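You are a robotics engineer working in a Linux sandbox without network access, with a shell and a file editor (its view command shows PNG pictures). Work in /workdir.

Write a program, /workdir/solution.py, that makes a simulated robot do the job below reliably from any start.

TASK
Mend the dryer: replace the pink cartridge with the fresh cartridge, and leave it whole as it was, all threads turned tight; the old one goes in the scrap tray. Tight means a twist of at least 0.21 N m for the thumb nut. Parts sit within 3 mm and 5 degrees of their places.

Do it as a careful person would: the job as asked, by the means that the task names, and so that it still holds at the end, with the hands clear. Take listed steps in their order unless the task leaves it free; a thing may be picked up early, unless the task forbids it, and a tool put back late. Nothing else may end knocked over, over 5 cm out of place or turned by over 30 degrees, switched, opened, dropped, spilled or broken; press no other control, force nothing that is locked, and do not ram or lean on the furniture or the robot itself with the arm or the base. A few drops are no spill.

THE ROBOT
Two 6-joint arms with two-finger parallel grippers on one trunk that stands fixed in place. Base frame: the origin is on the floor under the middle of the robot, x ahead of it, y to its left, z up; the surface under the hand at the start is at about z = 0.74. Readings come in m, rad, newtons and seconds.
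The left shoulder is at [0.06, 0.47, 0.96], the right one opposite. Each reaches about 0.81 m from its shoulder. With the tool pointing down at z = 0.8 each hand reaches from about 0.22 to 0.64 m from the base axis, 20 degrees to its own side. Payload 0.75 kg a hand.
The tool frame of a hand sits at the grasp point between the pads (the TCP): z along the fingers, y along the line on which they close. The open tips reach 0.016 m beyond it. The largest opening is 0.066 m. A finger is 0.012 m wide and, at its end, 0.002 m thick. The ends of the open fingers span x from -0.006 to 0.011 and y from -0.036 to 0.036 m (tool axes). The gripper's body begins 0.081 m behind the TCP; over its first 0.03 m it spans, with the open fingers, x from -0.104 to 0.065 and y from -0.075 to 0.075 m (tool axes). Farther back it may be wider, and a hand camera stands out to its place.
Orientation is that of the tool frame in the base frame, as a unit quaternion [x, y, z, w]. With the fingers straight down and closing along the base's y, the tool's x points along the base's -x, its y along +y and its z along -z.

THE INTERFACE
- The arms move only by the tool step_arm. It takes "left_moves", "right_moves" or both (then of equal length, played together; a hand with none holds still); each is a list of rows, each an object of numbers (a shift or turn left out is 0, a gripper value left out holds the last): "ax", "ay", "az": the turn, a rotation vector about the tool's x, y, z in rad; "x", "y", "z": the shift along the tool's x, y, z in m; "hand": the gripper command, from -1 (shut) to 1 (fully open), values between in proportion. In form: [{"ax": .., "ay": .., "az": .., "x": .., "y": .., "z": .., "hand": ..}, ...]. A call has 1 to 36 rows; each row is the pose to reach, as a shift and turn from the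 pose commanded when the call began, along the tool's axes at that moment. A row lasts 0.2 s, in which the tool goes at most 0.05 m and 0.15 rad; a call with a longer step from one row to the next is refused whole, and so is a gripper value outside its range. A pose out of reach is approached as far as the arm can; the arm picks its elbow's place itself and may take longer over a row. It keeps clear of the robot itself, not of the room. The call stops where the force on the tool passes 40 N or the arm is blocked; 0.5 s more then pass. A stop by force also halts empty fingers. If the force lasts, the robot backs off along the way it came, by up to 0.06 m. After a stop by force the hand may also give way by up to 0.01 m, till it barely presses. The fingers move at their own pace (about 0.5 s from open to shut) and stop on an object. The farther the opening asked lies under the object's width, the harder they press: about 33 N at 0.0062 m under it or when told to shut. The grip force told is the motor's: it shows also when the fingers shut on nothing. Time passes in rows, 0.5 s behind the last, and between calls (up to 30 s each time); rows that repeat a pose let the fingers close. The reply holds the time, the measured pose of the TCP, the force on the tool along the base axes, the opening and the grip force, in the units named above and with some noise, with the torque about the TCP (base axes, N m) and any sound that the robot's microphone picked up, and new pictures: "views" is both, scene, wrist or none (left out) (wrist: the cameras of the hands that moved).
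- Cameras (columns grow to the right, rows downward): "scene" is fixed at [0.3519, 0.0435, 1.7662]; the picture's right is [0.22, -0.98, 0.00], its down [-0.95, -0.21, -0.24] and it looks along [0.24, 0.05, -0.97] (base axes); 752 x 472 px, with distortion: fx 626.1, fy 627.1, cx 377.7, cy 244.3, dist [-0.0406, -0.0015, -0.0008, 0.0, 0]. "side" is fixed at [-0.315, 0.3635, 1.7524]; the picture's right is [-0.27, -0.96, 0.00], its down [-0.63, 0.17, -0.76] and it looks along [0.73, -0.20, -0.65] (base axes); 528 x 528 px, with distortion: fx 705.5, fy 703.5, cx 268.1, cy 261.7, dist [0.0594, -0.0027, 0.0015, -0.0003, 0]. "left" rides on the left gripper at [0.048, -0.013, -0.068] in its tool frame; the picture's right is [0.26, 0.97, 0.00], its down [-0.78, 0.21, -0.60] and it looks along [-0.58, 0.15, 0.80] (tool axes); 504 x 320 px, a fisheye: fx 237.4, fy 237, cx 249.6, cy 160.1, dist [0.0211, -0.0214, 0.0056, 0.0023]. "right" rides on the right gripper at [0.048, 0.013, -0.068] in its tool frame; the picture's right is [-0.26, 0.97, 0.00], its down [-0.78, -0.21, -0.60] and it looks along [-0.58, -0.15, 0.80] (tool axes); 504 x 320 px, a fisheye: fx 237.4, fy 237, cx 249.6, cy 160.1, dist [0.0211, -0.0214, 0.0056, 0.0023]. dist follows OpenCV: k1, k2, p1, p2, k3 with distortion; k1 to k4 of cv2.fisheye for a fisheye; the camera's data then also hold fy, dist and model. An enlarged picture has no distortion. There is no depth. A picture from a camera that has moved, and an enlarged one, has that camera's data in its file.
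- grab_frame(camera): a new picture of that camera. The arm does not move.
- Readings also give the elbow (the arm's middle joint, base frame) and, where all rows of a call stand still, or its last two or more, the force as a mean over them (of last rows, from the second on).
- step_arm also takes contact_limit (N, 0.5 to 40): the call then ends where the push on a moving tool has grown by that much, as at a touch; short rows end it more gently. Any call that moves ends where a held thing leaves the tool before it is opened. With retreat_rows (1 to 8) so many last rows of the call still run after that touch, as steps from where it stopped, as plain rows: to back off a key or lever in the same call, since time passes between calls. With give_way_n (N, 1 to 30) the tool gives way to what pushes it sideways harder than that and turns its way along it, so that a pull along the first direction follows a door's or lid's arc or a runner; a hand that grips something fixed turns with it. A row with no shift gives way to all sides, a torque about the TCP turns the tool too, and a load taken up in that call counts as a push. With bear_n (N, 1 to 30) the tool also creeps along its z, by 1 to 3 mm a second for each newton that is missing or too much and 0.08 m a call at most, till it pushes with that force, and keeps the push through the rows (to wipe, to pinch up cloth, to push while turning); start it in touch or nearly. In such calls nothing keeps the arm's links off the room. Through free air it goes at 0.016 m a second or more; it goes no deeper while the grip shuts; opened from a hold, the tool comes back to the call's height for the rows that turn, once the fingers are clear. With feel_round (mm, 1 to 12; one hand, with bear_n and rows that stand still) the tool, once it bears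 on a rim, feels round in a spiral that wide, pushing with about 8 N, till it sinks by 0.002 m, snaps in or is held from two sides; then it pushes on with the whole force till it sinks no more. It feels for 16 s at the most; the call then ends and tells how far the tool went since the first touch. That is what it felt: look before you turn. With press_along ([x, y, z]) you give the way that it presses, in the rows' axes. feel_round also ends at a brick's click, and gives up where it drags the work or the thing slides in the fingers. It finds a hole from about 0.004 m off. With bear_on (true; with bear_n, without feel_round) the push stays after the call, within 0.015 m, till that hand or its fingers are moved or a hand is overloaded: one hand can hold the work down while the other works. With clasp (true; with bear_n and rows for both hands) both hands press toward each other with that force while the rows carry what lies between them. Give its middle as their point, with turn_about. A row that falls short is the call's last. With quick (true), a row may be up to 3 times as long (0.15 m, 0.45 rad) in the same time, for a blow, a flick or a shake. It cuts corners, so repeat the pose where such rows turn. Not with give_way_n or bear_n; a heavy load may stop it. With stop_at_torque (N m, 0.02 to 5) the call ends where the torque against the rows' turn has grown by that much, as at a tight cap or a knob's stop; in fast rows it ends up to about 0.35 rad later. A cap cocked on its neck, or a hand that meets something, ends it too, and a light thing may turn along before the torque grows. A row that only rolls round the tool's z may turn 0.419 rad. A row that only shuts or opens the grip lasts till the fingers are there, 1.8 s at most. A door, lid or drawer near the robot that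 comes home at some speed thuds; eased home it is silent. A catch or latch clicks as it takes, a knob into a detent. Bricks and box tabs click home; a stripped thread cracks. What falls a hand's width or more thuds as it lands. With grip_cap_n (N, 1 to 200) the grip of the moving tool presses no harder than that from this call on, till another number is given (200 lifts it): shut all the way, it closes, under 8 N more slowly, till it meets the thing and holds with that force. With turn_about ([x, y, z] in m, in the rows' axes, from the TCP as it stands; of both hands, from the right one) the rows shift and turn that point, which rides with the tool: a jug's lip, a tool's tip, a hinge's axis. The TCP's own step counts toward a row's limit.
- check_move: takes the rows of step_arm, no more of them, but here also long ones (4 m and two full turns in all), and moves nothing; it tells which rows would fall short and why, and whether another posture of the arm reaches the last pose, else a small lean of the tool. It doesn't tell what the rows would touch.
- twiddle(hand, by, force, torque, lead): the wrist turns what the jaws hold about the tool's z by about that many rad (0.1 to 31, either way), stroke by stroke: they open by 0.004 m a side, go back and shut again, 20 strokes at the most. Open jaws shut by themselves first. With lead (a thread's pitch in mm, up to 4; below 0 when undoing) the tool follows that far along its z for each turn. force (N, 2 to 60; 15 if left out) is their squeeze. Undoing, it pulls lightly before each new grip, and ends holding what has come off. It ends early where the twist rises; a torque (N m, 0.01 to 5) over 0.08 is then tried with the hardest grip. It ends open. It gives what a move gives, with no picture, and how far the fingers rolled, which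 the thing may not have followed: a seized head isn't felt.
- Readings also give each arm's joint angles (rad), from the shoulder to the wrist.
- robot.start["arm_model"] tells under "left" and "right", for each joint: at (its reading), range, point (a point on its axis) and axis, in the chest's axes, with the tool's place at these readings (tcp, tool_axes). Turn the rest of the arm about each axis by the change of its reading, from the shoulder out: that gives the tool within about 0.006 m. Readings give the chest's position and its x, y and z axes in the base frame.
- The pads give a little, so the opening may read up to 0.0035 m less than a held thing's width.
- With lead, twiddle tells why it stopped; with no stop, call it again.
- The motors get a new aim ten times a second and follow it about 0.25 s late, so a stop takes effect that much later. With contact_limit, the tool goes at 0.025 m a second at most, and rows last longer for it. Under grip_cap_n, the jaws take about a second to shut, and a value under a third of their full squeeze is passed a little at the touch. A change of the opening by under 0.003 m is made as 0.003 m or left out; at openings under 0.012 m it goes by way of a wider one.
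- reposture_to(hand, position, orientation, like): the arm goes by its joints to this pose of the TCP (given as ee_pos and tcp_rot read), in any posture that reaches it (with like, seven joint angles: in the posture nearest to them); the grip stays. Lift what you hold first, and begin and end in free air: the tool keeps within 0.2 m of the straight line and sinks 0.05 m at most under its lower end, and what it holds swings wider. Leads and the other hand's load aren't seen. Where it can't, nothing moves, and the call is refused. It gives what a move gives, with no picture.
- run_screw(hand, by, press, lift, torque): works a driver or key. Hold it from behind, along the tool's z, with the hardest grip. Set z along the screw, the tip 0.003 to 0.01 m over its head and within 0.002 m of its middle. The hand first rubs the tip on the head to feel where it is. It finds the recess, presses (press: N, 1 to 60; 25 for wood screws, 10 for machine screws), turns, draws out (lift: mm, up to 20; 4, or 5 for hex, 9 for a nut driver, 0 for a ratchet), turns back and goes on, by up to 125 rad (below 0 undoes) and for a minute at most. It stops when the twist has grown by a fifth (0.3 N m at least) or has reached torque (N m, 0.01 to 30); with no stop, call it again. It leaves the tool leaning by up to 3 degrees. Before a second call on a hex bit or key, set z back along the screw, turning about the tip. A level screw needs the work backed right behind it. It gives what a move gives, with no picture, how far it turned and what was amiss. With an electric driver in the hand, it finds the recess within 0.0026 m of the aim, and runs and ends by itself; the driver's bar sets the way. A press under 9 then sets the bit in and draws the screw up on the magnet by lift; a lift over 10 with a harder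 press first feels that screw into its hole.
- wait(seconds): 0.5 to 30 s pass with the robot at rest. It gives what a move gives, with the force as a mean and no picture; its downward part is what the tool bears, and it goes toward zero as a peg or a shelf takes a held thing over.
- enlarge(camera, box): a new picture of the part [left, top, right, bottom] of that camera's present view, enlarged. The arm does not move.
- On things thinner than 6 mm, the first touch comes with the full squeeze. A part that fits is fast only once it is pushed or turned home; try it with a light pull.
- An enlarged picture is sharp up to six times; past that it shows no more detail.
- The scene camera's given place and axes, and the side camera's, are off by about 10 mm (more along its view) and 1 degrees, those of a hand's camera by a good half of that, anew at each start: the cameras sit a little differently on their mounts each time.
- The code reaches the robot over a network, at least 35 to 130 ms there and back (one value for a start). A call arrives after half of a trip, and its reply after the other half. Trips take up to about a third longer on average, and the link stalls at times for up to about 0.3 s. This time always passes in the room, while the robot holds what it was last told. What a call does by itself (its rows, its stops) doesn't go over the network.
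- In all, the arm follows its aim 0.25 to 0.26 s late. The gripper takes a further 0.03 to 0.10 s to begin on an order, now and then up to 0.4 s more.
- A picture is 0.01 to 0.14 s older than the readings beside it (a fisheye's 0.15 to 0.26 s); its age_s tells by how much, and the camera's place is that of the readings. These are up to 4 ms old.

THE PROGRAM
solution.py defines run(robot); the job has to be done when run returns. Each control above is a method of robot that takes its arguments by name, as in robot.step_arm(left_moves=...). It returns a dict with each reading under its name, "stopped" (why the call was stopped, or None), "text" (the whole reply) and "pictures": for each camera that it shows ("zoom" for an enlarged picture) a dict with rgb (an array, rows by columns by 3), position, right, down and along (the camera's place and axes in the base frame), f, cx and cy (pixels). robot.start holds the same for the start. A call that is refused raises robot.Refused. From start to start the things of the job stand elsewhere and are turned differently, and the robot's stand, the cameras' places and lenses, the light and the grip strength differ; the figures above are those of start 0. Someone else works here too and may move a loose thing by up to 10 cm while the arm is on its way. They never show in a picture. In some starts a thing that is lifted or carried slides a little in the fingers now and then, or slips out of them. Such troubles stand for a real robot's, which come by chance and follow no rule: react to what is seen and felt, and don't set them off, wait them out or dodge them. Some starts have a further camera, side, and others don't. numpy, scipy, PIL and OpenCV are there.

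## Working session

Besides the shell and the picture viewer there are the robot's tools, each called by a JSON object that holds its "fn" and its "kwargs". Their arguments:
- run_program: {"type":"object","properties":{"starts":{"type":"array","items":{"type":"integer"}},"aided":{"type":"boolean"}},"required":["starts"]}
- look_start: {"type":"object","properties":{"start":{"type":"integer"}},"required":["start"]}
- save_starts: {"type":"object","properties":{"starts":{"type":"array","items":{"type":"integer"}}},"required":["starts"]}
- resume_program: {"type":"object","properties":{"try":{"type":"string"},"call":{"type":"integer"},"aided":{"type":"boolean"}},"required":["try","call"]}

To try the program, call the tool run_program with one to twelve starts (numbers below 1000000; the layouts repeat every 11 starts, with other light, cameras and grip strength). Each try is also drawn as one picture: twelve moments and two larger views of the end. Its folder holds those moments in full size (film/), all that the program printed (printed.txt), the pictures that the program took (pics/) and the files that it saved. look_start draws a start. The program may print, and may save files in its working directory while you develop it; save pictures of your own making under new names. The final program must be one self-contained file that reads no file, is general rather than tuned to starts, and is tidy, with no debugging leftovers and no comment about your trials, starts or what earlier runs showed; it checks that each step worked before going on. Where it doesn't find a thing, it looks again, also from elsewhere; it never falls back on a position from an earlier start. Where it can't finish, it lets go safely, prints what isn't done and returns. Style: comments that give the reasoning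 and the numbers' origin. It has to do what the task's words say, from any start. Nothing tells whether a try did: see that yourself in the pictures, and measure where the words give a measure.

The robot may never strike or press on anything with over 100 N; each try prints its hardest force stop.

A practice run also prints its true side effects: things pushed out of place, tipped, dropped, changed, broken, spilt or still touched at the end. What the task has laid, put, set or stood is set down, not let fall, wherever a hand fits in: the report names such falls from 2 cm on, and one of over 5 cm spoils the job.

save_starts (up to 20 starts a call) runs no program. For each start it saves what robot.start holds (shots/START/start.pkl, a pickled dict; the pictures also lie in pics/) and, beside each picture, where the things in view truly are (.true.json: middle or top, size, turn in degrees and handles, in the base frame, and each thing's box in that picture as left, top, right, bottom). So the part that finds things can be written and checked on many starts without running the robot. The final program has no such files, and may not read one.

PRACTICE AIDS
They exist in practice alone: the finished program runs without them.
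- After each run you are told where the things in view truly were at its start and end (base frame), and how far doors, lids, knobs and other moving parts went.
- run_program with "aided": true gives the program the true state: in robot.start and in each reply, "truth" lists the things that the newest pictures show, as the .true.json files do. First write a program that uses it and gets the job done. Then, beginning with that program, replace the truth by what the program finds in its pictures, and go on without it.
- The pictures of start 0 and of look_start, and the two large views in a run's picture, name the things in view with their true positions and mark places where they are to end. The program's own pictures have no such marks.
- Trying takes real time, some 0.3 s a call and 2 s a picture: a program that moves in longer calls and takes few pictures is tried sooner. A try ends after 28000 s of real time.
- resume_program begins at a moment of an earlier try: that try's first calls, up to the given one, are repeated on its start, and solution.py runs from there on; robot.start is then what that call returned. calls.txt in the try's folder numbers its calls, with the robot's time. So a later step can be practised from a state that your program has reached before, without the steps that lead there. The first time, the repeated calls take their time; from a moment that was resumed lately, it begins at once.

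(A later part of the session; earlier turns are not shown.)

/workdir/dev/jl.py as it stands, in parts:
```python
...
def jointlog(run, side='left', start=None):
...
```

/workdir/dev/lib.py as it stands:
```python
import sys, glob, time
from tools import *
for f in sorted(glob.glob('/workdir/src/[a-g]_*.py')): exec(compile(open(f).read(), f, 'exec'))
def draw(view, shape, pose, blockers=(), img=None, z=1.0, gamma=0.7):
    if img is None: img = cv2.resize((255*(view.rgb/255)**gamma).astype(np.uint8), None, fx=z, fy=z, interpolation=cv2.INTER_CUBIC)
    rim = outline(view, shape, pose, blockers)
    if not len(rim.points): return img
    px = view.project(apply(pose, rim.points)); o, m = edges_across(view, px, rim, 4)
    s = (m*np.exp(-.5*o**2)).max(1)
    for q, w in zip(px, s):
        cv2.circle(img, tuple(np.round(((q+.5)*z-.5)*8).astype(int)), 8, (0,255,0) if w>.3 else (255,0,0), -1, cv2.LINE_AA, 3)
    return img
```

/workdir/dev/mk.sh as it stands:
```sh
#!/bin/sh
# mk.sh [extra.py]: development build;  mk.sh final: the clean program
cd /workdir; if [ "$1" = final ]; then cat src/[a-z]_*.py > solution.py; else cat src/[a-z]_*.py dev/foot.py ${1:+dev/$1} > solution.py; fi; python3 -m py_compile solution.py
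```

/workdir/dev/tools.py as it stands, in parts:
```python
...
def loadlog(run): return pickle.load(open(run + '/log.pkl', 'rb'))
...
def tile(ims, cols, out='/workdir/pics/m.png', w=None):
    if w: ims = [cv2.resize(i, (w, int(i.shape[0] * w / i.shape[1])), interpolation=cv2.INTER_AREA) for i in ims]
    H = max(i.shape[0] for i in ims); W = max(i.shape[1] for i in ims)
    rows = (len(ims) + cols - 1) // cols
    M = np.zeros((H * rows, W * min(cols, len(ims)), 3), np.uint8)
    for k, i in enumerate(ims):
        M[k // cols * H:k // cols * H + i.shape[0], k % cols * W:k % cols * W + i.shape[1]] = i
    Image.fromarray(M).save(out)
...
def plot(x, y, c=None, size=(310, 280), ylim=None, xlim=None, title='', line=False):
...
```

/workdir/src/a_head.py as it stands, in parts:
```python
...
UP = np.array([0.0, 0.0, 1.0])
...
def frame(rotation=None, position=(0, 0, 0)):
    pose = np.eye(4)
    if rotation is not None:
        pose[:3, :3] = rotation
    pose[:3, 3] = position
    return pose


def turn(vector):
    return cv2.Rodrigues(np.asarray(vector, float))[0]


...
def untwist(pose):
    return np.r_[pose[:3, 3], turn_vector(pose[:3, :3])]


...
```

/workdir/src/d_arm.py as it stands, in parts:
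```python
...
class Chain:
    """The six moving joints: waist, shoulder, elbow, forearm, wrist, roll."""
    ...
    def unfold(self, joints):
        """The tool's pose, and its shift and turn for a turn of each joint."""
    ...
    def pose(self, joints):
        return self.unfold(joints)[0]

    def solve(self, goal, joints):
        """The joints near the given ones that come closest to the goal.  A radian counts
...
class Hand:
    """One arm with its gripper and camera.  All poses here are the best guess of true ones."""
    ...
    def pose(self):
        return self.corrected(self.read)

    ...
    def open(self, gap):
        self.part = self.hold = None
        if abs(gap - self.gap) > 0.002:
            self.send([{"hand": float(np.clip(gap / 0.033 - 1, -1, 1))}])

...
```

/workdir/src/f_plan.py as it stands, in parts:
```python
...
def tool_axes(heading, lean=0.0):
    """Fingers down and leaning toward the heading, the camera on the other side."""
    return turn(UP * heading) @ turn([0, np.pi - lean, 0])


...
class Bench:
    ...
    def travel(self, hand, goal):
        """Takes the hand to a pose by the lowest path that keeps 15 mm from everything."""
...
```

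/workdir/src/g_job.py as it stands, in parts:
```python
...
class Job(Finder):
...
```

```bash
cd /workdir/dev && python3 - <<'E'
from lib import *
log=loadlog('/workdir/runs/021_start2')
for a,e in zip(log[440:640],log[441:640]):
    if e['name']=='wait' and a['name']=='step_arm':
        r,s=a['rep'],e['rep']; print(e['n'],r['left_ft_force'],s['left_ft_force'],((np.array(s['left_joint angles'])-r['left_joint angles'])*1e3).round(),((np.array(s['left_ee_pos'])-r['left_ee_pos'])*1e3).round(1))
print(log[0]['rep']['arm_model']['left'])
print(log[0]['rep'].keys())
E
grep -n "" /workdir/runs/021_start2/calls.txt | sed -n 503,507p; ls /workdir/dev
```

```text
448 [6.0, -1.9, 1.9] [5.1, -2.4, 1.4] [ 0.  0.  0.  0.  0. -1.  0.] [-0.1  0.  -0.2]
458 [15.2, -8.4, -1.3] [15.0, -7.9, -1.3] [-2.  0.  0.  0.  0.  0.  0.] [0.  0.1 0.2]
477 [-7.4, 3.1, -1.6] [-6.1, 3.2, -1.2] [0. 0. 0. 0. 0. 0. 0.] [ 0.1  0.1 -0.1]
499 [-9.3, 3.9, -2.8] [-8.3, 3.3, -2.5] [0. 0. 0. 0. 0. 0. 0.] [0.1 0.  0.1]
509 [0.7, -0.7, -0.9] [-2.7, 2.5, -2.0] [1. 0. 0. 0. 0. 1. 0.] [-0.5 -0.3 -0.1]
519 [15.9, -7.5, -0.7] [10.6, -3.9, -1.5] [ 0. -2.  0.  0.  0.  0.  0.] [0.  0.  0.2]
529 [-2.8, 0.7, -5.1] [-2.4, 0.1, -4.6] [0. 0. 0. 0. 0. 0. 0.] [0.1 0.  0.4]
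544 [18.3, -8.0, 0.3] [16.3, -8.7, 0.3] [0. 0. 0. 0. 0. 0. 0.] [0.  0.  0.1]
554 [-0.8, 0.0, 0.0] [-1.5, -0.7, 0.2] [0. 0. 0. 0. 0. 0. 0.] [ 0.   0.1 -0.2]
564 [-15.7, 8.4, -3.5] [-14.4, 7.2, -3.5] [0. 2. 0. 0. 0. 0. 0.] [ 0.1 -0.1  0.1]
574 [-10.0, 4.6, -2.2] [-9.7, 4.6, -2.2] [ 0.  0.  0. -2.  0.  0.  0.] [-0.1  0.  -0.1]
587 [10.7, -6.0, 5.0] [10.6, -6.3, 4.8] [0. 0. 0. 2. 0. 0. 0.] [0. 0. 0.]
607 [-1.4, -7.4, 9.8] [-1.5, -8.3, 10.3] [ 0.  0.  0.  0.  0. -2.  0.] [0.1 0.  0. ]
613 [-3.5, 1.0, -4.1] [-3.8, 0.8, -3.5] [0. 0. 0. 0. 0. 0. 0.] [0.3 0.2 0.3]
617 [1.3, -1.1, 2.9] [1.3, -0.7, 2.7] [ 0.  0.  0.  1.  0. -2.  0.] [-0.2  0.1 -0.2]
621 [0.8, -0.8, 2.1] [0.8, -0.4, 2.6] [0. 2. 0. 0. 0. 0. 0.] [ 0.   0.1 -0.1]
630 [-0.2, 0.0, -5.6] [0.4, 0.0, -5.4] [ 0. -2.  0. -2.  0.  0.  0.] [ 0.3 -0.1  0.3]
633 [-16.0, 6.3, -2.2] [-14.9, 5.4, -2.7] [ 0.  0.  0. -2.  0.  0.  0.] [0.1 0.  0. ]
{'at': [0.40841, -0.09582, 0.0, 1.59907, -0.0007, 1.65789, 0.40544], 'range': [[-3.05433, 3.05433], [-1.81514, 1.22173], [0.0, 0.0], [0.03491, 3.10669], [-3.05433, 3.05433], [-1.8326, 2.19911], [-3.05433, 3.05433]], 'point': [[0.06, 0.47, -0.048], [0.06, 0.47, 0.0], [0.06, 0.47, 0.0], [0.0881, 0.4579, 0.3043], [0.2712, 0.3786, 0.3178], [0.3628, 0.339, 0.3246], [0.3609, 0.3399, 0.2198]], 'axis': [[0.0, 0.0, -1.0], [0.3972, 0.9177, 0.0], [0.0, 0.0, 0.0], [0.3972, 0.9177, 0.0], [-0.9157, 0.3963, -0.0674], [0.3971, 0.9178, 0.0006], [0.0177, -0.0084, 0.9998]], 'slides': [False, False, False, False, False, False, False], 'tcp': [0.3593, 0.3407, 0.1248], 'tool_axes': [[-0.9999, 0.0021, 0.0169], [0.0023, 1.0, 0.0083], [-0.0169, 0.0084, -0.9998]]}
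dict_keys(['stopped', 'text', 'clock', 'left_ee_pos', 'left_tcp_rot', 'left_ft_force', 'left_ft_torque', 'left_finger_gap', 'left_gripper_force', 'left_joint angles', 'left_elbow', 'right_ee_pos', 'right_tcp_rot', 'right_ft_force', 'right_ft_torque', 'right_finger_gap', 'right_gripper_force', 'right_joint angles', 'right_elbow', 'chest position', 'chest axes', 'arm_model', 'pictures'])
503:503 670.7 s step_arm
504:504 671.7 s step_arm
505:505 672.6 s step_arm
506:506 673.6 s step_arm
507:507 674.5 s step_arm
base.py
bundle.py
cal.py
cart.pkl
e1.py
e10.py
e2.py
e3.py
e4.py
e5.py
e6.py
e7.py
e8.py
e9.py
ed.py
fing.pkl
fit0.py
foot.py
hand0.py
held.pkl
jack.pkl
jl.py
joint.py
joints.pkl
kin.py
lib.py
lid.pkl
m.py
mk.sh
mos.py
nut.pkl
o.py
o1.txt
o2.txt
rec.py
replay.py
roll.pkl
src_v1
t1.py
t10.py
t11.py
t12.py
t13.py
t14.py
t15.py
t16.py
t17.py
t18.py
t19.py
t2.py
t20.py
t21.py
t22.py
t23.py
t24.py
t3.py
t30.py
t31.py
t32.py
t33.py
t4.py
t5.py
t6.py
t7.py
t8.py
t9.py
tools.py
```

```bash
cd /workdir/dev && cat > e11.py <<'E'
def main(robot):
    j = Job(robot); h = j.left
    hd = -0.43
    goal = frame(tool_axes(hd), h.chain.shoulder + (0.55*np.cos(hd), 0.55*np.sin(hd), 0.0))
    j.travel(h, goal)
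    # tool x = -radial, y = tangential, z = down
    def step(rows=2, **k):
        robot.step_arm(left_moves=[k or dict(x=0.)]*rows)
    def stairs(key, size, n):
        for sign, count in ((1, n), (-1, 2*n), (1, 2*n), (-1, n)):
            for _ in range(count): step(**{key: sign*size})
    stairs('x', 0.0007, 8)
    stairs('z', 0.002, 8)
    stairs('ay', 0.006, 8)
    stairs('y', 0.001, 8)
    stairs('ax', 0.004, 6)
    rng = np.random.default_rng(0); cur = np.zeros(6); sd = np.array([.0015, .002, .005, .006, .012, .005])
    for k in range(240):
        new = 0.6*cur + 0.8*sd*rng.normal(size=6)*(rng.random(6) < 0.6) if k % 2 else cur + 0.3*sd*rng.normal(size=6)
        step(2 if k < 160 else 6, **dict(zip(Hand.ROW, (new-cur).tolist()))); cur = new
E
./mk.sh e11.py
```

```text
(no output)
```

{"fn": "run_program", "kwargs": {"starts": [2], "aided": true}}

```text
start 2: the program ran to its end; ended at 513 s after 469 calls; force stops 0; side effects: none; picture: runs/022_start2/film.png
truly, at the start (base frame, m): fresh cartridge middle [0.654, 0.139, 0.777], turned -158.0 degrees; clear jacket middle [0.556, 0.228, 0.809], turned -45.0 degrees; dryer lid middle [0.556, 0.228, 0.862], turned -45.0 degrees; thumb nut middle [0.556, 0.228, 0.884], turned -45.0 degrees; pink cartridge middle [0.556, 0.228, 0.808], turned -45.0 degrees; gel tray top [0.596, -0.128, 0.744], turned -65.0 degrees; scrap tray middle [0.596, -0.128, 0.757], turned -65.0 degrees; leaflet middle [0.716, 0.435, 0.873], turned -40.0 degrees
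truly, at the end (base frame, m): fresh cartridge middle [0.654, 0.139, 0.777], turned -158.0 degrees; clear jacket middle [0.556, 0.228, 0.809], turned -45.0 degrees; dryer lid middle [0.556, 0.228, 0.862], turned -45.0 degrees; thumb nut middle [0.556, 0.228, 0.884], turned -45.0 degrees; pink cartridge middle [0.556, 0.228, 0.808], turned -45.0 degrees; gel tray top [0.596, -0.128, 0.744], turned -65.0 degrees; leaflet middle [0.716, 0.435, 0.873], turned -40.0 degrees; scrap tray middle [0.596, -0.128, 0.757], turned -65.0 degrees
cpu 2
```

```bash
cd /workdir/dev && cat > t34.py <<'E'
from jl import *
np.set_printoptions(precision=2,suppress=True,linewidth=200)
run='022_start2'; log=loadlog('/workdir/runs/'+run); C,out=jointlog(run)
def rq(r):
    q=np.array(r['left_joint angles'])[C.used]; P,S=C.unfold(q); return q+np.linalg.pinv(S[:3])@(np.array(r['left_ee_pos'])-P[:3,3])
out=out[1:] if len(out)==469 else out[-468:]
Q=np.array([rq(o['rep']) for o in out]); K=np.array([o['path'][-1] for o in out]); F=np.array([np.r_[turn(UP*.43)@o['rep']['left_ft_force'],turn(UP*.43)@o['rep']['left_ft_torque']] for o in out])
P0=C.pose(K[0]); d=lambda q: untwist(inv(P0)@C.pose(q))*1e3
X=np.array([d(q) for q in Q]); XC=np.array([d(q) for q in K]); pickle.dump((Q,K,F,X,XC,[len(o['rows']) for o in out]),open('e11.pkl','wb'))
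if __name__=='__main__':
  ims=[]
  for nm,a,b,k in (('x',0,48,0),('z',48,96,2),('ay',96,144,4)):
    t=np.arange(a,b)
    for j in (1,2,4):
        ims.append(plot(np.r_[t,t],np.r_[K[a:b,j]-K[a,j],Q[a:b,j]-K[a,j]]*1e3,c=[(200,0,0)]*len(t)+[(0,0,0)]*len(t),title='%s: joint %d'%(nm,j),size=(380,300)))
    ims.append(plot(np.r_[t,t],np.r_[F[a:b,0],F[a:b,2]],c=[(200,0,0)]*len(t)+[(0,0,200)]*len(t),title='Fr Fz',size=(380,300)))
  for nm,a,b,k in (('y',144,192,1),('ax',192,228,3)):
    t=np.arange(a,b)
    for j in (0,3,5):
        ims.append(plot(np.r_[t,t],np.r_[K[a:b,j]-K[a,j],Q[a:b,j]-K[a,j]]*1e3,c=[(200,0,0)]*len(t)+[(0,0,0)]*len(t),title='%s: joint %d'%(nm,j),size=(380,300)))
    ims.append(plot(t,F[a:b,1],title='Ft',size=(380,300)))
  tile(ims,4)
E
python3 t34.py
```

```text
(no output)
```

View /workdir/pics/m.png

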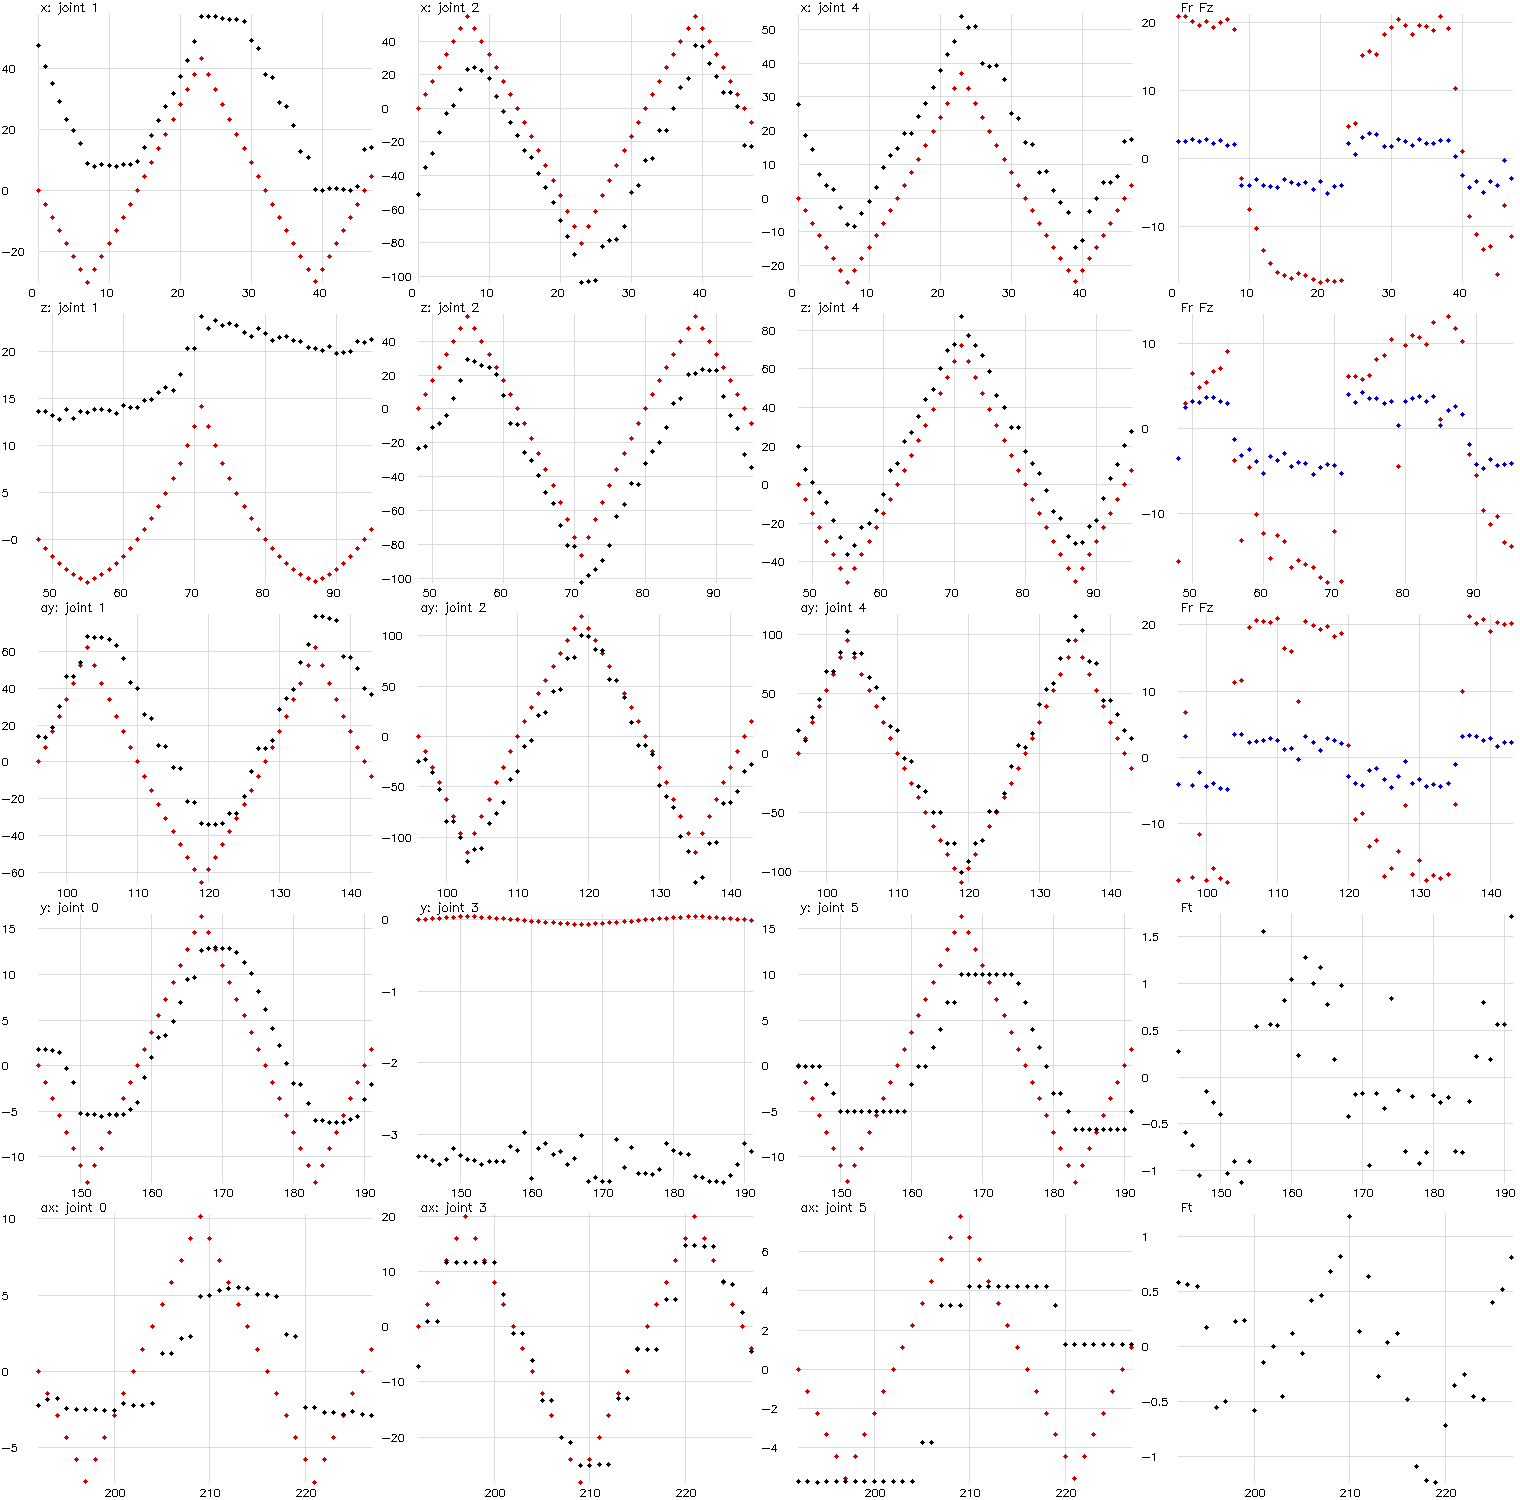

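```bash
cd /workdir/dev && python3 - <<'E'
import pickle, numpy as np
Q,K,F,X,XC,nr=pickle.load(open('e11.pkl','rb'))
f=lambda v,k=1:' '.join('%6.*f'%(k,x) for x in v)
print(Q[0],K[0])
for i in list(range(1,112)):
    print(i,'dc',f((XC[i]-XC[i-1])[[0,2,4]]),'| d',f((X[i]-X[i-1])[[0,2,4]]),'| lag',f((XC[i]-X[i])[[0,2,4]]),'| dq',f((Q[i]-Q[i-1])[[1,2,4]]*1e3,0),'| F',f(F[i,[0,2]],0))
E
```

```text
[ 0.43231813  0.80314835  0.67822432 -0.00224584  1.67998817 -0.00299991] [ 4.34484258e-01  7.55427504e-01  7.29482537e-01  9.97530846e-05
  1.65238528e+00 -5.14123445e-03]
1 dc    0.7   -0.0    0.0 | d    0.9    0.9   -0.2 | lag    3.0  -11.9  -23.9 | dq     -7     16     -9 | F     21      2
2 dc    0.7   -0.0    0.0 | d    0.6   -0.7   -1.4 | lag    3.1  -11.2  -22.5 | dq     -6      8     -4 | F     20      3
3 dc    0.7   -0.0    0.0 | d    0.8    0.7   -0.2 | lag    3.0  -11.9  -22.3 | dq     -6     13     -7 | F     20      2
4 dc    0.7   -0.0    0.0 | d    1.3    0.1    2.0 | lag    2.4  -12.0  -24.3 | dq     -6     11     -3 | F     20      3
5 dc    0.7   -0.0    0.0 | d    0.5   -0.7   -0.6 | lag    2.6  -11.3  -23.7 | dq     -4      4     -1 | F     19      2
6 dc    0.7   -0.0    0.0 | d    0.7    0.5    0.1 | lag    2.7  -11.8  -23.9 | dq     -4     10     -5 | F     20      3
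7 dc    0.7   -0.0    0.0 | d    1.1   -0.1    0.2 | lag    2.2  -11.7  -24.0 | dq     -7     12     -5 | F     20      2
8 dc   -0.7    0.0   -0.0 | d    0.1   -0.1   -0.2 | lag    1.5  -11.6  -23.8 | dq     -1      1     -1 | F     19      2
9 dc   -0.7    0.0   -0.0 | d    0.4   -0.2    2.5 | lag    0.4  -11.4  -26.3 | dq      1     -2      4 | F     -3     -4
10 dc   -0.7    0.0   -0.0 | d   -0.1   -1.6   -1.2 | lag   -0.3   -9.8  -25.1 | dq     -0     -5      4 | F     -8     -4
11 dc   -0.7    0.0   -0.0 | d   -1.1   -3.4   -7.0 | lag    0.2   -6.4  -18.1 | dq     -0    -11      4 | F    -10     -3
12 dc   -0.7    0.0   -0.0 | d   -0.4   -2.2   -2.2 | lag   -0.1   -4.2  -15.9 | dq      1     -9      6 | F    -14     -4
13 dc   -0.7    0.0   -0.0 | d   -0.4   -2.0   -3.0 | lag   -0.4   -2.2  -12.9 | dq     -0     -6      4 | F    -15     -4
14 dc   -0.7    0.0   -0.0 | d   -1.0   -1.8   -4.9 | lag   -0.1   -0.4   -8.1 | dq      1     -8      2 | F    -17     -4
15 dc   -0.7    0.0   -0.0 | d   -0.7   -0.1    0.0 | lag   -0.1   -0.3   -8.1 | dq      5     -9      4 | F    -17     -3
16 dc   -0.7    0.0   -0.0 | d   -0.7    0.9   -0.2 | lag   -0.1   -1.2   -7.9 | dq      4     -4      0 | F    -18     -4
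17 dc   -0.7    0.0   -0.0 | d   -0.6    0.0    0.7 | lag   -0.2   -1.2   -8.7 | dq      5     -9      5 | F    -17     -4
18 dc   -0.7    0.0   -0.0 | d   -0.7   -0.1   -0.2 | lag   -0.3   -1.1   -8.5 | dq      5     -9      4 | F    -17     -4
19 dc   -0.7    0.0   -0.0 | d   -0.6   -0.3   -0.1 | lag   -0.4   -0.8   -8.5 | dq      4     -9      5 | F    -18     -5
20 dc   -0.7    0.0   -0.0 | d   -0.7   -0.1    0.2 | lag   -0.4   -0.7   -8.7 | dq      5    -11      5 | F    -18     -3
21 dc   -0.7    0.0   -0.0 | d   -0.7    0.1    0.4 | lag   -0.4   -0.8   -9.1 | dq      5    -10      5 | F    -18     -5
22 dc   -0.7   -0.0    0.0 | d   -1.0    0.3   -0.6 | lag   -0.1   -1.1   -8.5 | dq      6    -10      4 | F    -18     -4
23 dc   -0.7    0.0   -0.0 | d   -1.2   -0.3   -0.6 | lag    0.3   -0.8   -7.9 | dq      8    -16      8 | F    -18     -4
24 dc    0.7    0.0   -0.0 | d   -0.6    0.2   -2.7 | lag    1.6   -1.0   -5.2 | dq      0      1     -3 | F      5      2
25 dc    0.7   -0.0    0.0 | d    0.1    0.1    0.6 | lag    2.2   -1.1   -5.7 | dq      0      0      0 | F      5      1
26 dc    0.7   -0.0    0.0 | d    1.1    5.5    8.3 | lag    1.8   -6.6  -14.1 | dq     -1     20    -11 | F     15      3
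27 dc    0.7   -0.0    0.0 | d    0.5    1.1    3.0 | lag    2.0   -7.7  -17.1 | dq     -0      4     -1 | F     16      4
28 dc    0.7   -0.0    0.0 | d    0.1   -0.0    0.4 | lag    2.6   -7.7  -17.4 | dq     -0      0      0 | F     15      4
29 dc    0.7   -0.0    0.0 | d    0.5    2.0    3.1 | lag    2.8   -9.7  -20.6 | dq     -1      8     -4 | F     18      2
30 dc    0.7   -0.0    0.0 | d    1.4    2.4    3.4 | lag    2.2  -12.1  -23.9 | dq     -6     20    -10 | F     19      2
31 dc    0.7   -0.0    0.0 | d    0.4   -0.1    0.2 | lag    2.4  -12.0  -24.2 | dq     -2      4     -2 | F     20      3
32 dc    0.7   -0.0    0.0 | d    1.2   -0.3   -0.5 | lag    1.9  -11.7  -23.7 | dq     -9     15     -7 | F     20      2
33 dc    0.7   -0.0    0.0 | d    0.1   -0.1   -0.2 | lag    2.6  -11.6  -23.5 | dq     -1      1     -1 | F     18      2
34 dc    0.7   -0.0    0.0 | d    1.1    0.3   -0.5 | lag    2.1  -11.9  -23.0 | dq     -8     16     -8 | F     20      3
35 dc    0.7   -0.0    0.0 | d    0.1   -0.6   -0.6 | lag    2.7  -11.3  -22.5 | dq     -1      1      0 | F     19      2
36 dc    0.7   -0.0    0.0 | d    1.1    0.3    0.8 | lag    2.3  -11.6  -23.2 | dq     -6     13     -6 | F     19      2
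37 dc    0.7   -0.0    0.0 | d    1.5   -0.8    0.8 | lag    1.5  -10.8  -24.0 | dq     -8     13     -4 | F     21      3
38 dc    0.7   -0.0    0.0 | d    0.3    0.4    0.1 | lag    1.8  -11.2  -24.1 | dq     -2      5     -3 | F     19      3
39 dc    0.7   -0.0    0.0 | d    1.5   -0.0   -1.3 | lag    1.1  -11.2  -22.8 | dq    -11     19    -10 | F     10      0
40 dc   -0.7    0.0   -0.0 | d    0.3   -0.2    1.4 | lag    0.1  -11.0  -24.2 | dq     -0     -0      2 | F      1     -2
41 dc   -0.7    0.0   -0.0 | d   -0.1   -2.6   -0.6 | lag   -0.5   -8.4  -23.5 | dq      1    -10      9 | F     -9     -4
42 dc   -0.7    0.0   -0.0 | d   -0.7   -2.5   -4.3 | lag   -0.6   -5.9  -19.3 | dq     -0     -8      4 | F    -11     -4
43 dc   -0.7    0.0   -0.0 | d   -0.8   -2.9   -4.9 | lag   -0.5   -3.0  -14.3 | dq     -0    -10      5 | F    -14     -5
44 dc   -0.7    0.0   -0.0 | d   -0.0   -0.2   -0.3 | lag   -1.2   -2.8  -14.0 | dq     -0     -0      0 | F    -13     -4
45 dc   -0.7    0.0   -0.0 | d   -1.1   -1.7   -5.0 | lag   -0.8   -1.1   -9.0 | dq      1     -8      2 | F    -17     -4
46 dc   -0.7    0.0   -0.0 | d   -2.0   -0.2   -0.6 | lag    0.5   -0.9   -8.4 | dq     12    -23     10 | F     -7     -0
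47 dc   -0.7    0.0   -0.0 | d   -0.0    0.0    0.2 | lag   -0.2   -0.9   -8.6 | dq      1     -1      1 | F    -12     -3
48 dc    0.0    2.0   -0.0 | d   -0.3    1.6    1.6 | lag    0.1   -0.5  -10.3 | dq      3     -0     -1 | F    -16     -4
49 dc   -0.0    2.0    0.0 | d   -2.2    0.3  -11.1 | lag    2.3    1.2    0.9 | dq     -0      1    -12 | F      3      2
50 dc   -0.0    2.0    0.0 | d    0.6    3.2    4.2 | lag    1.7    0.0   -3.3 | dq     -0     12     -7 | F      6      3
51 dc   -0.0    2.0    0.0 | d   -0.6    0.4   -3.2 | lag    2.3    1.6   -0.1 | dq     -0      2     -5 | F      5      3
52 dc   -0.0    2.0    0.0 | d   -0.2    2.1    0.7 | lag    2.5    1.5   -0.8 | dq      1      5     -5 | F      5      4
53 dc   -0.0    2.0    0.0 | d   -0.0    2.5   -0.1 | lag    2.5    1.0   -0.7 | dq     -1     10     -9 | F      7      4
54 dc   -0.0    2.0    0.0 | d    0.2    3.6    2.6 | lag    2.3   -0.6   -3.2 | dq      1     11     -9 | F      7      3
55 dc   -0.0    2.0    0.0 | d    0.6    3.6    3.4 | lag    1.7   -2.2   -6.6 | dq     -0     12     -9 | F      9      3
56 dc    0.0   -2.0   -0.0 | d    0.8   -0.1    4.1 | lag    1.0   -4.1  -10.7 | dq      0     -1      5 | F     -4     -1
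57 dc    0.0   -2.0   -0.0 | d    1.4   -0.8    6.8 | lag   -0.4   -5.3  -17.5 | dq      0     -3      9 | F    -13     -3
58 dc    0.0   -2.0   -0.0 | d    0.1   -0.5    0.2 | lag   -0.5   -6.8  -17.7 | dq     -0     -1      2 | F     -5     -2
59 dc    0.0   -2.0   -0.0 | d    0.6   -1.4    2.6 | lag   -1.1   -7.4  -20.3 | dq     -0     -4      7 | F    -10     -4
60 dc   -0.0   -2.0    0.0 | d   -0.6   -3.2   -3.0 | lag   -0.6   -6.2  -17.3 | dq      1    -12      8 | F    -12     -5
61 dc   -0.0   -2.0   -0.0 | d   -0.5   -5.1   -4.4 | lag   -0.0   -3.1  -12.9 | dq     -0    -17     12 | F    -15     -3
62 dc   -0.0   -2.0   -0.0 | d    0.5   -0.2    2.6 | lag   -0.6   -4.9  -15.5 | dq     -0     -1      3 | F    -13     -4
63 dc   -0.0   -2.0   -0.0 | d   -0.5   -4.4   -3.7 | lag   -0.1   -2.5  -11.8 | dq      1    -16     12 | F    -13     -3
64 dc   -0.0   -2.0   -0.0 | d    0.1   -1.4   -0.1 | lag   -0.1   -3.1  -11.7 | dq      0     -5      5 | F    -16     -4
65 dc   -0.0   -2.0   -0.0 | d    0.2   -2.2    0.3 | lag   -0.3   -2.9  -12.0 | dq      1     -9      8 | F    -16     -4
66 dc   -0.0   -2.0   -0.0 | d   -0.0   -2.7   -1.1 | lag   -0.3   -2.2  -10.9 | dq      1    -10      8 | F    -16     -4
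67 dc   -0.0   -2.0   -0.0 | d   -0.0   -2.2   -1.6 | lag   -0.3   -2.0   -9.3 | dq     -0     -7      6 | F    -16     -5
68 dc   -0.0   -2.0   -0.0 | d    0.0   -3.0   -0.5 | lag   -0.3   -1.0   -8.8 | dq      2    -13     11 | F    -17     -5
69 dc   -0.0   -2.0   -0.0 | d   -0.0   -1.9    0.4 | lag   -0.3   -1.1   -9.2 | dq      3    -12      9 | F    -18     -4
70 dc   -0.0   -2.0   -0.0 | d    0.6   -0.1    2.8 | lag   -0.8   -3.0  -12.0 | dq     -0     -0      3 | F    -12     -4
71 dc   -0.0   -2.0   -0.0 | d   -0.4   -4.4   -3.1 | lag   -0.4   -0.6   -8.9 | dq      3    -21     15 | F    -18     -5
72 dc    0.0    2.0    0.0 | d   -1.3    0.5   -7.2 | lag    0.9    0.9   -1.7 | dq     -1      4    -10 | F      6      4
73 dc    0.0    2.0    0.0 | d   -0.6    1.4   -1.3 | lag    1.5    1.5   -0.4 | dq      1      3     -5 | F      6      3
74 dc    0.0    2.0    0.0 | d   -0.2    1.3   -0.5 | lag    1.7    2.2    0.0 | dq     -1      5     -5 | F      6      4
75 dc    0.0    2.0    0.0 | d   -0.3    2.7    0.6 | lag    2.0    1.5   -0.5 | dq      0      9     -8 | F      6      4
76 dc    0.0    2.0    0.0 | d    0.4    5.1    5.0 | lag    1.6   -1.6   -5.5 | dq     -0     18    -12 | F      8      4
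77 dc    0.0    2.0    0.0 | d   -0.1    1.6   -0.2 | lag    1.8   -1.2   -5.4 | dq     -1      7     -6 | F      9      3
78 dc    0.0    2.0    0.0 | d    0.1    3.5    1.8 | lag    1.7   -2.7   -7.2 | dq     -0     13    -10 | F     10      3
79 dc    0.0    2.0    0.0 | d   -0.1    0.3    0.3 | lag    1.8   -1.0   -7.5 | dq      1     -1      0 | F     -4      0
80 dc    0.0    2.0   -0.0 | d   -0.3    3.4   -0.5 | lag    2.1   -2.4   -7.0 | dq     -1     12    -12 | F     10      3
81 dc   -0.0    2.0    0.0 | d   -0.0    1.7   -0.1 | lag    2.2   -2.1   -7.0 | dq     -1      7     -6 | F     11      4
82 dc   -0.0    2.0    0.0 | d   -0.1    1.7    0.3 | lag    2.3   -1.8   -7.3 | dq      0      5     -5 | F     11      4
83 dc   -0.0    2.0    0.0 | d   -0.1    2.8    0.5 | lag    2.4   -2.6   -7.7 | dq      0      9     -9 | F     10      3
84 dc   -0.0    2.0    0.0 | d    0.4    4.0    2.8 | lag    2.0   -4.6  -10.6 | dq     -0     14    -11 | F     12      4
85 dc   -0.0    2.0    0.0 | d   -0.1    0.9   -0.5 | lag    2.1   -3.5  -10.0 | dq     -0      3     -4 | F      1      0
86 dc   -0.0    2.0    0.0 | d    0.6    3.8    3.5 | lag    1.5   -5.3  -13.6 | dq     -1     14    -10 | F     13      2
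87 dc   -0.0    2.0    0.0 | d   -0.6    0.1   -3.0 | lag    2.1   -3.4  -10.6 | dq     -0      1     -3 | F     12      3
88 dc    0.0   -2.0   -0.0 | d    0.5    0.6    2.5 | lag    1.6   -6.0  -13.0 | dq     -0      2      0 | F     10      2
89 dc    0.0   -2.0   -0.0 | d    1.6    0.1    8.4 | lag   -0.0   -8.1  -21.5 | dq      0     -0      8 | F     -3     -2
90 dc    0.0   -2.0   -0.0 | d    0.6   -0.5    2.2 | lag   -0.6   -9.6  -23.7 | dq     -1     -0      3 | F     -6     -4
91 dc    0.0   -2.0   -0.0 | d   -0.5   -4.5   -3.5 | lag   -0.1   -7.1  -20.2 | dq      0    -15     12 | F    -10     -5
92 dc   -0.0   -2.0    0.0 | d    0.0   -3.2   -0.6 | lag   -0.1   -5.9  -19.6 | dq      0    -11     10 | F    -11     -4
93 dc   -0.0   -2.0   -0.0 | d    0.0   -1.8    0.4 | lag   -0.1   -6.1  -19.9 | dq      1     -8      7 | F    -10     -4
94 dc   -0.0   -2.0   -0.0 | d   -0.7   -4.6   -5.3 | lag    0.5   -3.5  -14.7 | dq     -0    -15     10 | F    -13     -4
95 dc   -0.0   -2.0   -0.0 | d   -0.0   -2.2   -0.8 | lag    0.6   -3.3  -13.9 | dq      0     -8      7 | F    -14     -4
96 dc    0.0    0.0    6.0 | d    0.1   -3.2   -0.1 | lag    0.5   -0.1   -7.7 | dq      1    -13     12 | F    -19     -4
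97 dc    0.0    0.0    6.0 | d   -1.3    0.2   -6.7 | lag    1.7   -0.3    5.0 | dq     -1      2     -8 | F      7      3
98 dc    0.0    0.0    6.0 | d    1.8   -0.5   13.0 | lag   -0.1    0.2   -2.1 | dq      6    -12     20 | F    -18     -4
99 dc    0.0    0.0    6.0 | d   -0.0    1.1    8.5 | lag   -0.1   -0.9   -4.6 | dq     11    -17     14 | F    -12     -2
100 dc    0.0    0.0    6.0 | d   -0.3   -0.3    9.2 | lag    0.2   -0.6   -7.8 | dq     16    -31     24 | F    -19     -4
101 dc    0.0    0.0    6.0 | d    0.0    0.0    0.0 | lag    0.2   -0.6   -1.8 | dq      0      0      0 | F    -17     -4
102 dc    0.0    0.0    6.0 | d    0.5   -0.5    7.0 | lag   -0.3   -0.1   -2.8 | dq      8    -16     15 | F    -18     -5
103 dc    0.0    0.0    6.0 | d   -0.2    0.6    7.7 | lag   -0.0   -0.7   -4.5 | dq     14    -24     18 | F    -19     -5
104 dc   -0.0   -0.0   -6.0 | d   -1.7    3.2   -6.7 | lag    1.7   -3.9   -3.7 | dq     -1     12    -18 | F     11      4
105 dc   -0.0   -0.0   -6.0 | d    0.0    0.3    0.2 | lag    1.7   -4.2  -10.0 | dq      0      1     -1 | F     12      3
106 dc   -0.0   -0.0   -6.0 | d    0.2    6.9    4.6 | lag    1.5  -11.1  -20.5 | dq     -1     26    -20 | F     20      2
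107 dc   -0.0   -0.0   -6.0 | d   -0.2    1.0   -2.4 | lag    1.6  -12.1  -24.2 | dq     -3      9     -8 | F     21      2
108 dc   -0.0   -0.0   -6.0 | d    0.0   -0.4   -4.5 | lag    1.6  -11.7  -25.6 | dq     -7     11     -9 | F     21      2
109 dc   -0.0   -0.0   -6.0 | d   -0.9   -0.6  -14.2 | lag    2.5  -11.1  -17.5 | dq    -13     23    -24 | F     20      3
110 dc   -0.0   -0.0   -6.0 | d    0.6    0.6    1.1 | lag    1.9  -11.7  -24.6 | dq     -3      8     -4 | F     21      3
111 dc   -0.0   -0.0   -6.0 | d   -0.5   -0.3  -13.0 | lag    2.5  -11.4  -17.6 | dq    -14     25    -24 | F     16      1
```

```bash
cd /workdir/dev && cat > t35.py <<'E'
from jl import *
Q,K,F,X,XC,nr=pickle.load(open('e11.pkl','rb'))
log=loadlog('/workdir/runs/022_start2'); C=Chain(log[0]['rep'],'left')
s=np.linalg.solve(np.array([[-8,11.3],[0.2,3.4]]),(F[:,[0,2]]-(0.75,-0.7)).T).T
A=Q.copy(); A[:,1]+=s[:,0]*0.0125; A[:,2]+=s[:,1]*0.0065; A[:,0]+=F[:,1]*0.004*np.sign(np.corrcoef(F[:,1],(K-Q)[:,0])[0,1])
R=np.array([untwist(inv(C.pose(k))@C.pose(a)) for k,a in zip(K,A)])*1e3
dC=np.diff(XC,axis=0,prepend=XC[:1]); t=np.arange(len(Q))
ims=[plot(t,R[:,k],title='aim residual '+n,size=(1500,200),line=True) for k,n in ((0,'x'),(1,'y'),(2,'z'),(3,'ax'),(4,'ay'))]
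m=t>230
row=[plot(dC[m,k],R[m,k],title='res vs step '+n,size=(300,260)) for k,n in ((0,'x'),(1,'y'),(2,'z'),(3,'ax'),(4,'ay'))]
tile(ims+[np.hstack(row)],1)
E
python3 t35.py
```

```text
(no output)
```

View /workdir/pics/m.png

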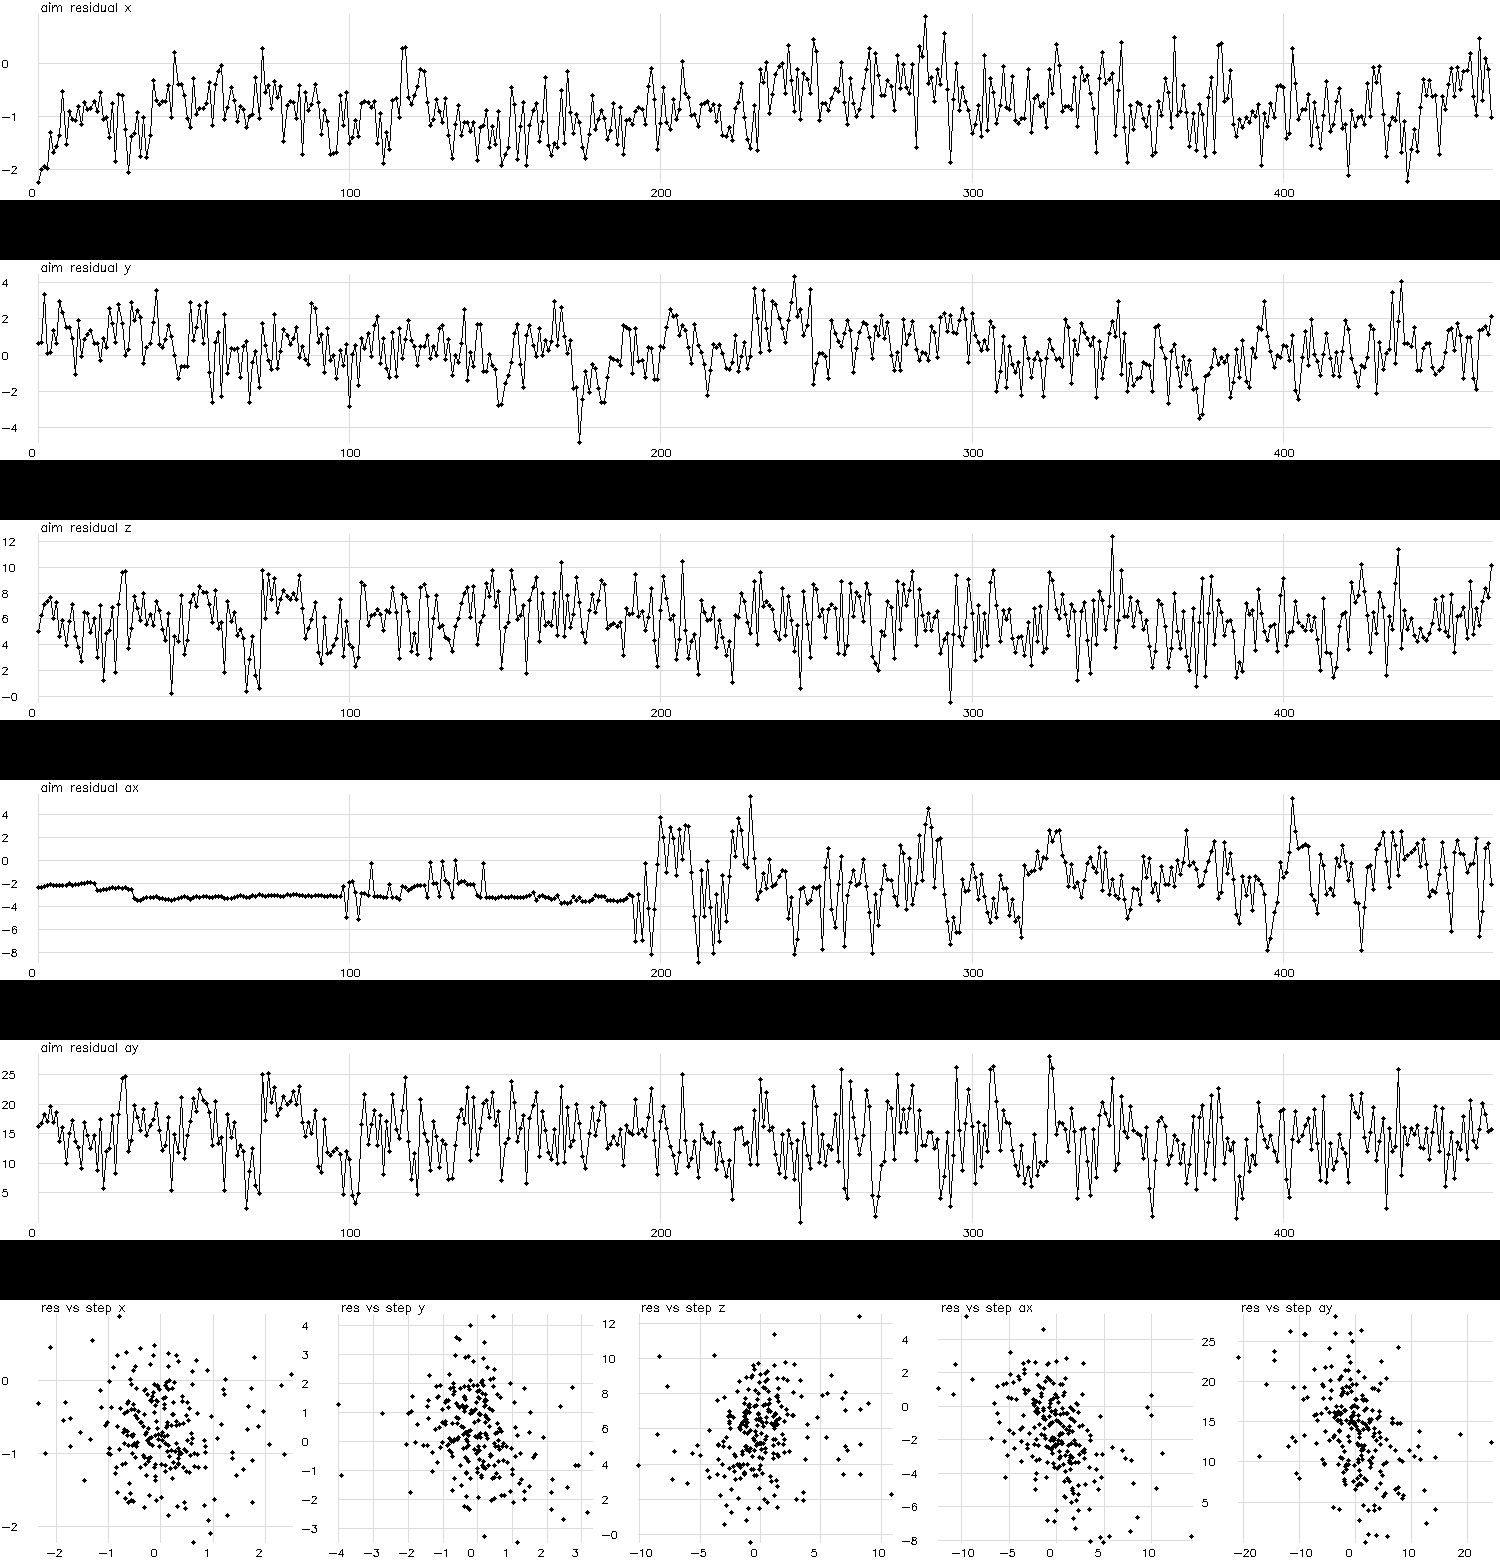

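```bash
cd /workdir/dev && cat > e12.py <<'E'
def main(robot):
    j = Job(robot); h = j.left
    hd = -0.43
    goal = frame(tool_axes(hd), h.chain.shoulder + (0.55*np.cos(hd), 0.55*np.sin(hd), 0.0))
    j.travel(h, goal)
    def stairs(key, size, n):
        for sign, count in ((1, n), (-1, 2*n), (1, 2*n), (-1, n)):
            for _ in range(count):
                r = {key: sign*size}
                robot.step_arm(left_moves=[r] + [dict(r, az=W), r]*N)
    W, N = 0.025, 3
    stairs('x', 0.0007, 8)
    stairs('z', 0.002, 8)
    stairs('ay', 0.006, 8)
    stairs('y', 0.001, 8)
    stairs('ax', 0.004, 6)
    W, N = 0.012, 1
    stairs('x', 0.0007, 8)
    stairs('z', 0.002, 8)
    stairs('ay', 0.006, 8)
E
./mk.sh e12.py
cat > t36.py <<'E'
from jl import *
run=sys.argv[1]; log=loadlog('/workdir/runs/'+run); C,out=jointlog(run)
def rq(r):
    q=np.array(r['left_joint angles'])[C.used]; P,S=C.unfold(q); return q+np.linalg.pinv(S[:3])@(np.array(r['left_ee_pos'])-P[:3,3])
out=out[1:]
Q=np.array([rq(o['rep']) for o in out]); K=np.array([o['path'][-1] for o in out]); F=np.array([np.r_[turn(UP*.43)@o['rep']['left_ft_force'],turn(UP*.43)@o['rep']['left_ft_torque']] for o in out])
P0=C.pose(K[0]); d=lambda q: untwist(inv(P0)@C.pose(q))*1e3
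X=np.array([d(q) for q in Q]); XC=np.array([d(q) for q in K]); pickle.dump((Q,K,F,X,XC,[len(o['rows']) for o in out]),open('e12.pkl','wb'))
t=np.arange(len(Q))
ims=[plot(t,(K-Q)[:,j]*1e3,title='lag joint %d'%j,size=(1500,230),line=True) for j in (1,2,4,3,0)]+[plot(t,F[:,0],title='Fr',size=(1500,230),line=True)]
tile(ims,1)
E
```

```text
(no output)
```

{"fn": "run_program", "kwargs": {"starts": [2], "aided": true}}

```text
start 2: the program ran to its end; ended at 619 s after 373 calls; force stops 0; side effects: none; picture: runs/023_start2/film.png
truly, at the start (base frame, m): fresh cartridge middle [0.654, 0.139, 0.777], turned -158.0 degrees; clear jacket middle [0.556, 0.228, 0.809], turned -45.0 degrees; dryer lid middle [0.556, 0.228, 0.862], turned -45.0 degrees; thumb nut middle [0.556, 0.228, 0.884], turned -45.0 degrees; pink cartridge middle [0.556, 0.228, 0.808], turned -45.0 degrees; gel tray top [0.596, -0.128, 0.744], turned -65.0 degrees; scrap tray middle [0.596, -0.128, 0.757], turned -65.0 degrees; leaflet middle [0.716, 0.435, 0.873], turned -40.0 degrees
truly, at the end (base frame, m): fresh cartridge middle [0.654, 0.139, 0.777], turned -158.0 degrees; clear jacket middle [0.556, 0.228, 0.809], turned -45.0 degrees; dryer lid middle [0.556, 0.228, 0.862], turned -45.0 degrees; thumb nut middle [0.556, 0.228, 0.884], turned -45.0 degrees; pink cartridge middle [0.556, 0.228, 0.808], turned -45.0 degrees; gel tray top [0.596, -0.128, 0.744], turned -65.0 degrees; leaflet middle [0.716, 0.435, 0.873], turned -40.0 degrees; scrap tray middle [0.596, -0.128, 0.757], turned -65.0 degrees
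cpu 2
```

```bash
cd /workdir/dev && python3 t36.py 023_start2
```

```text
(no output)
```

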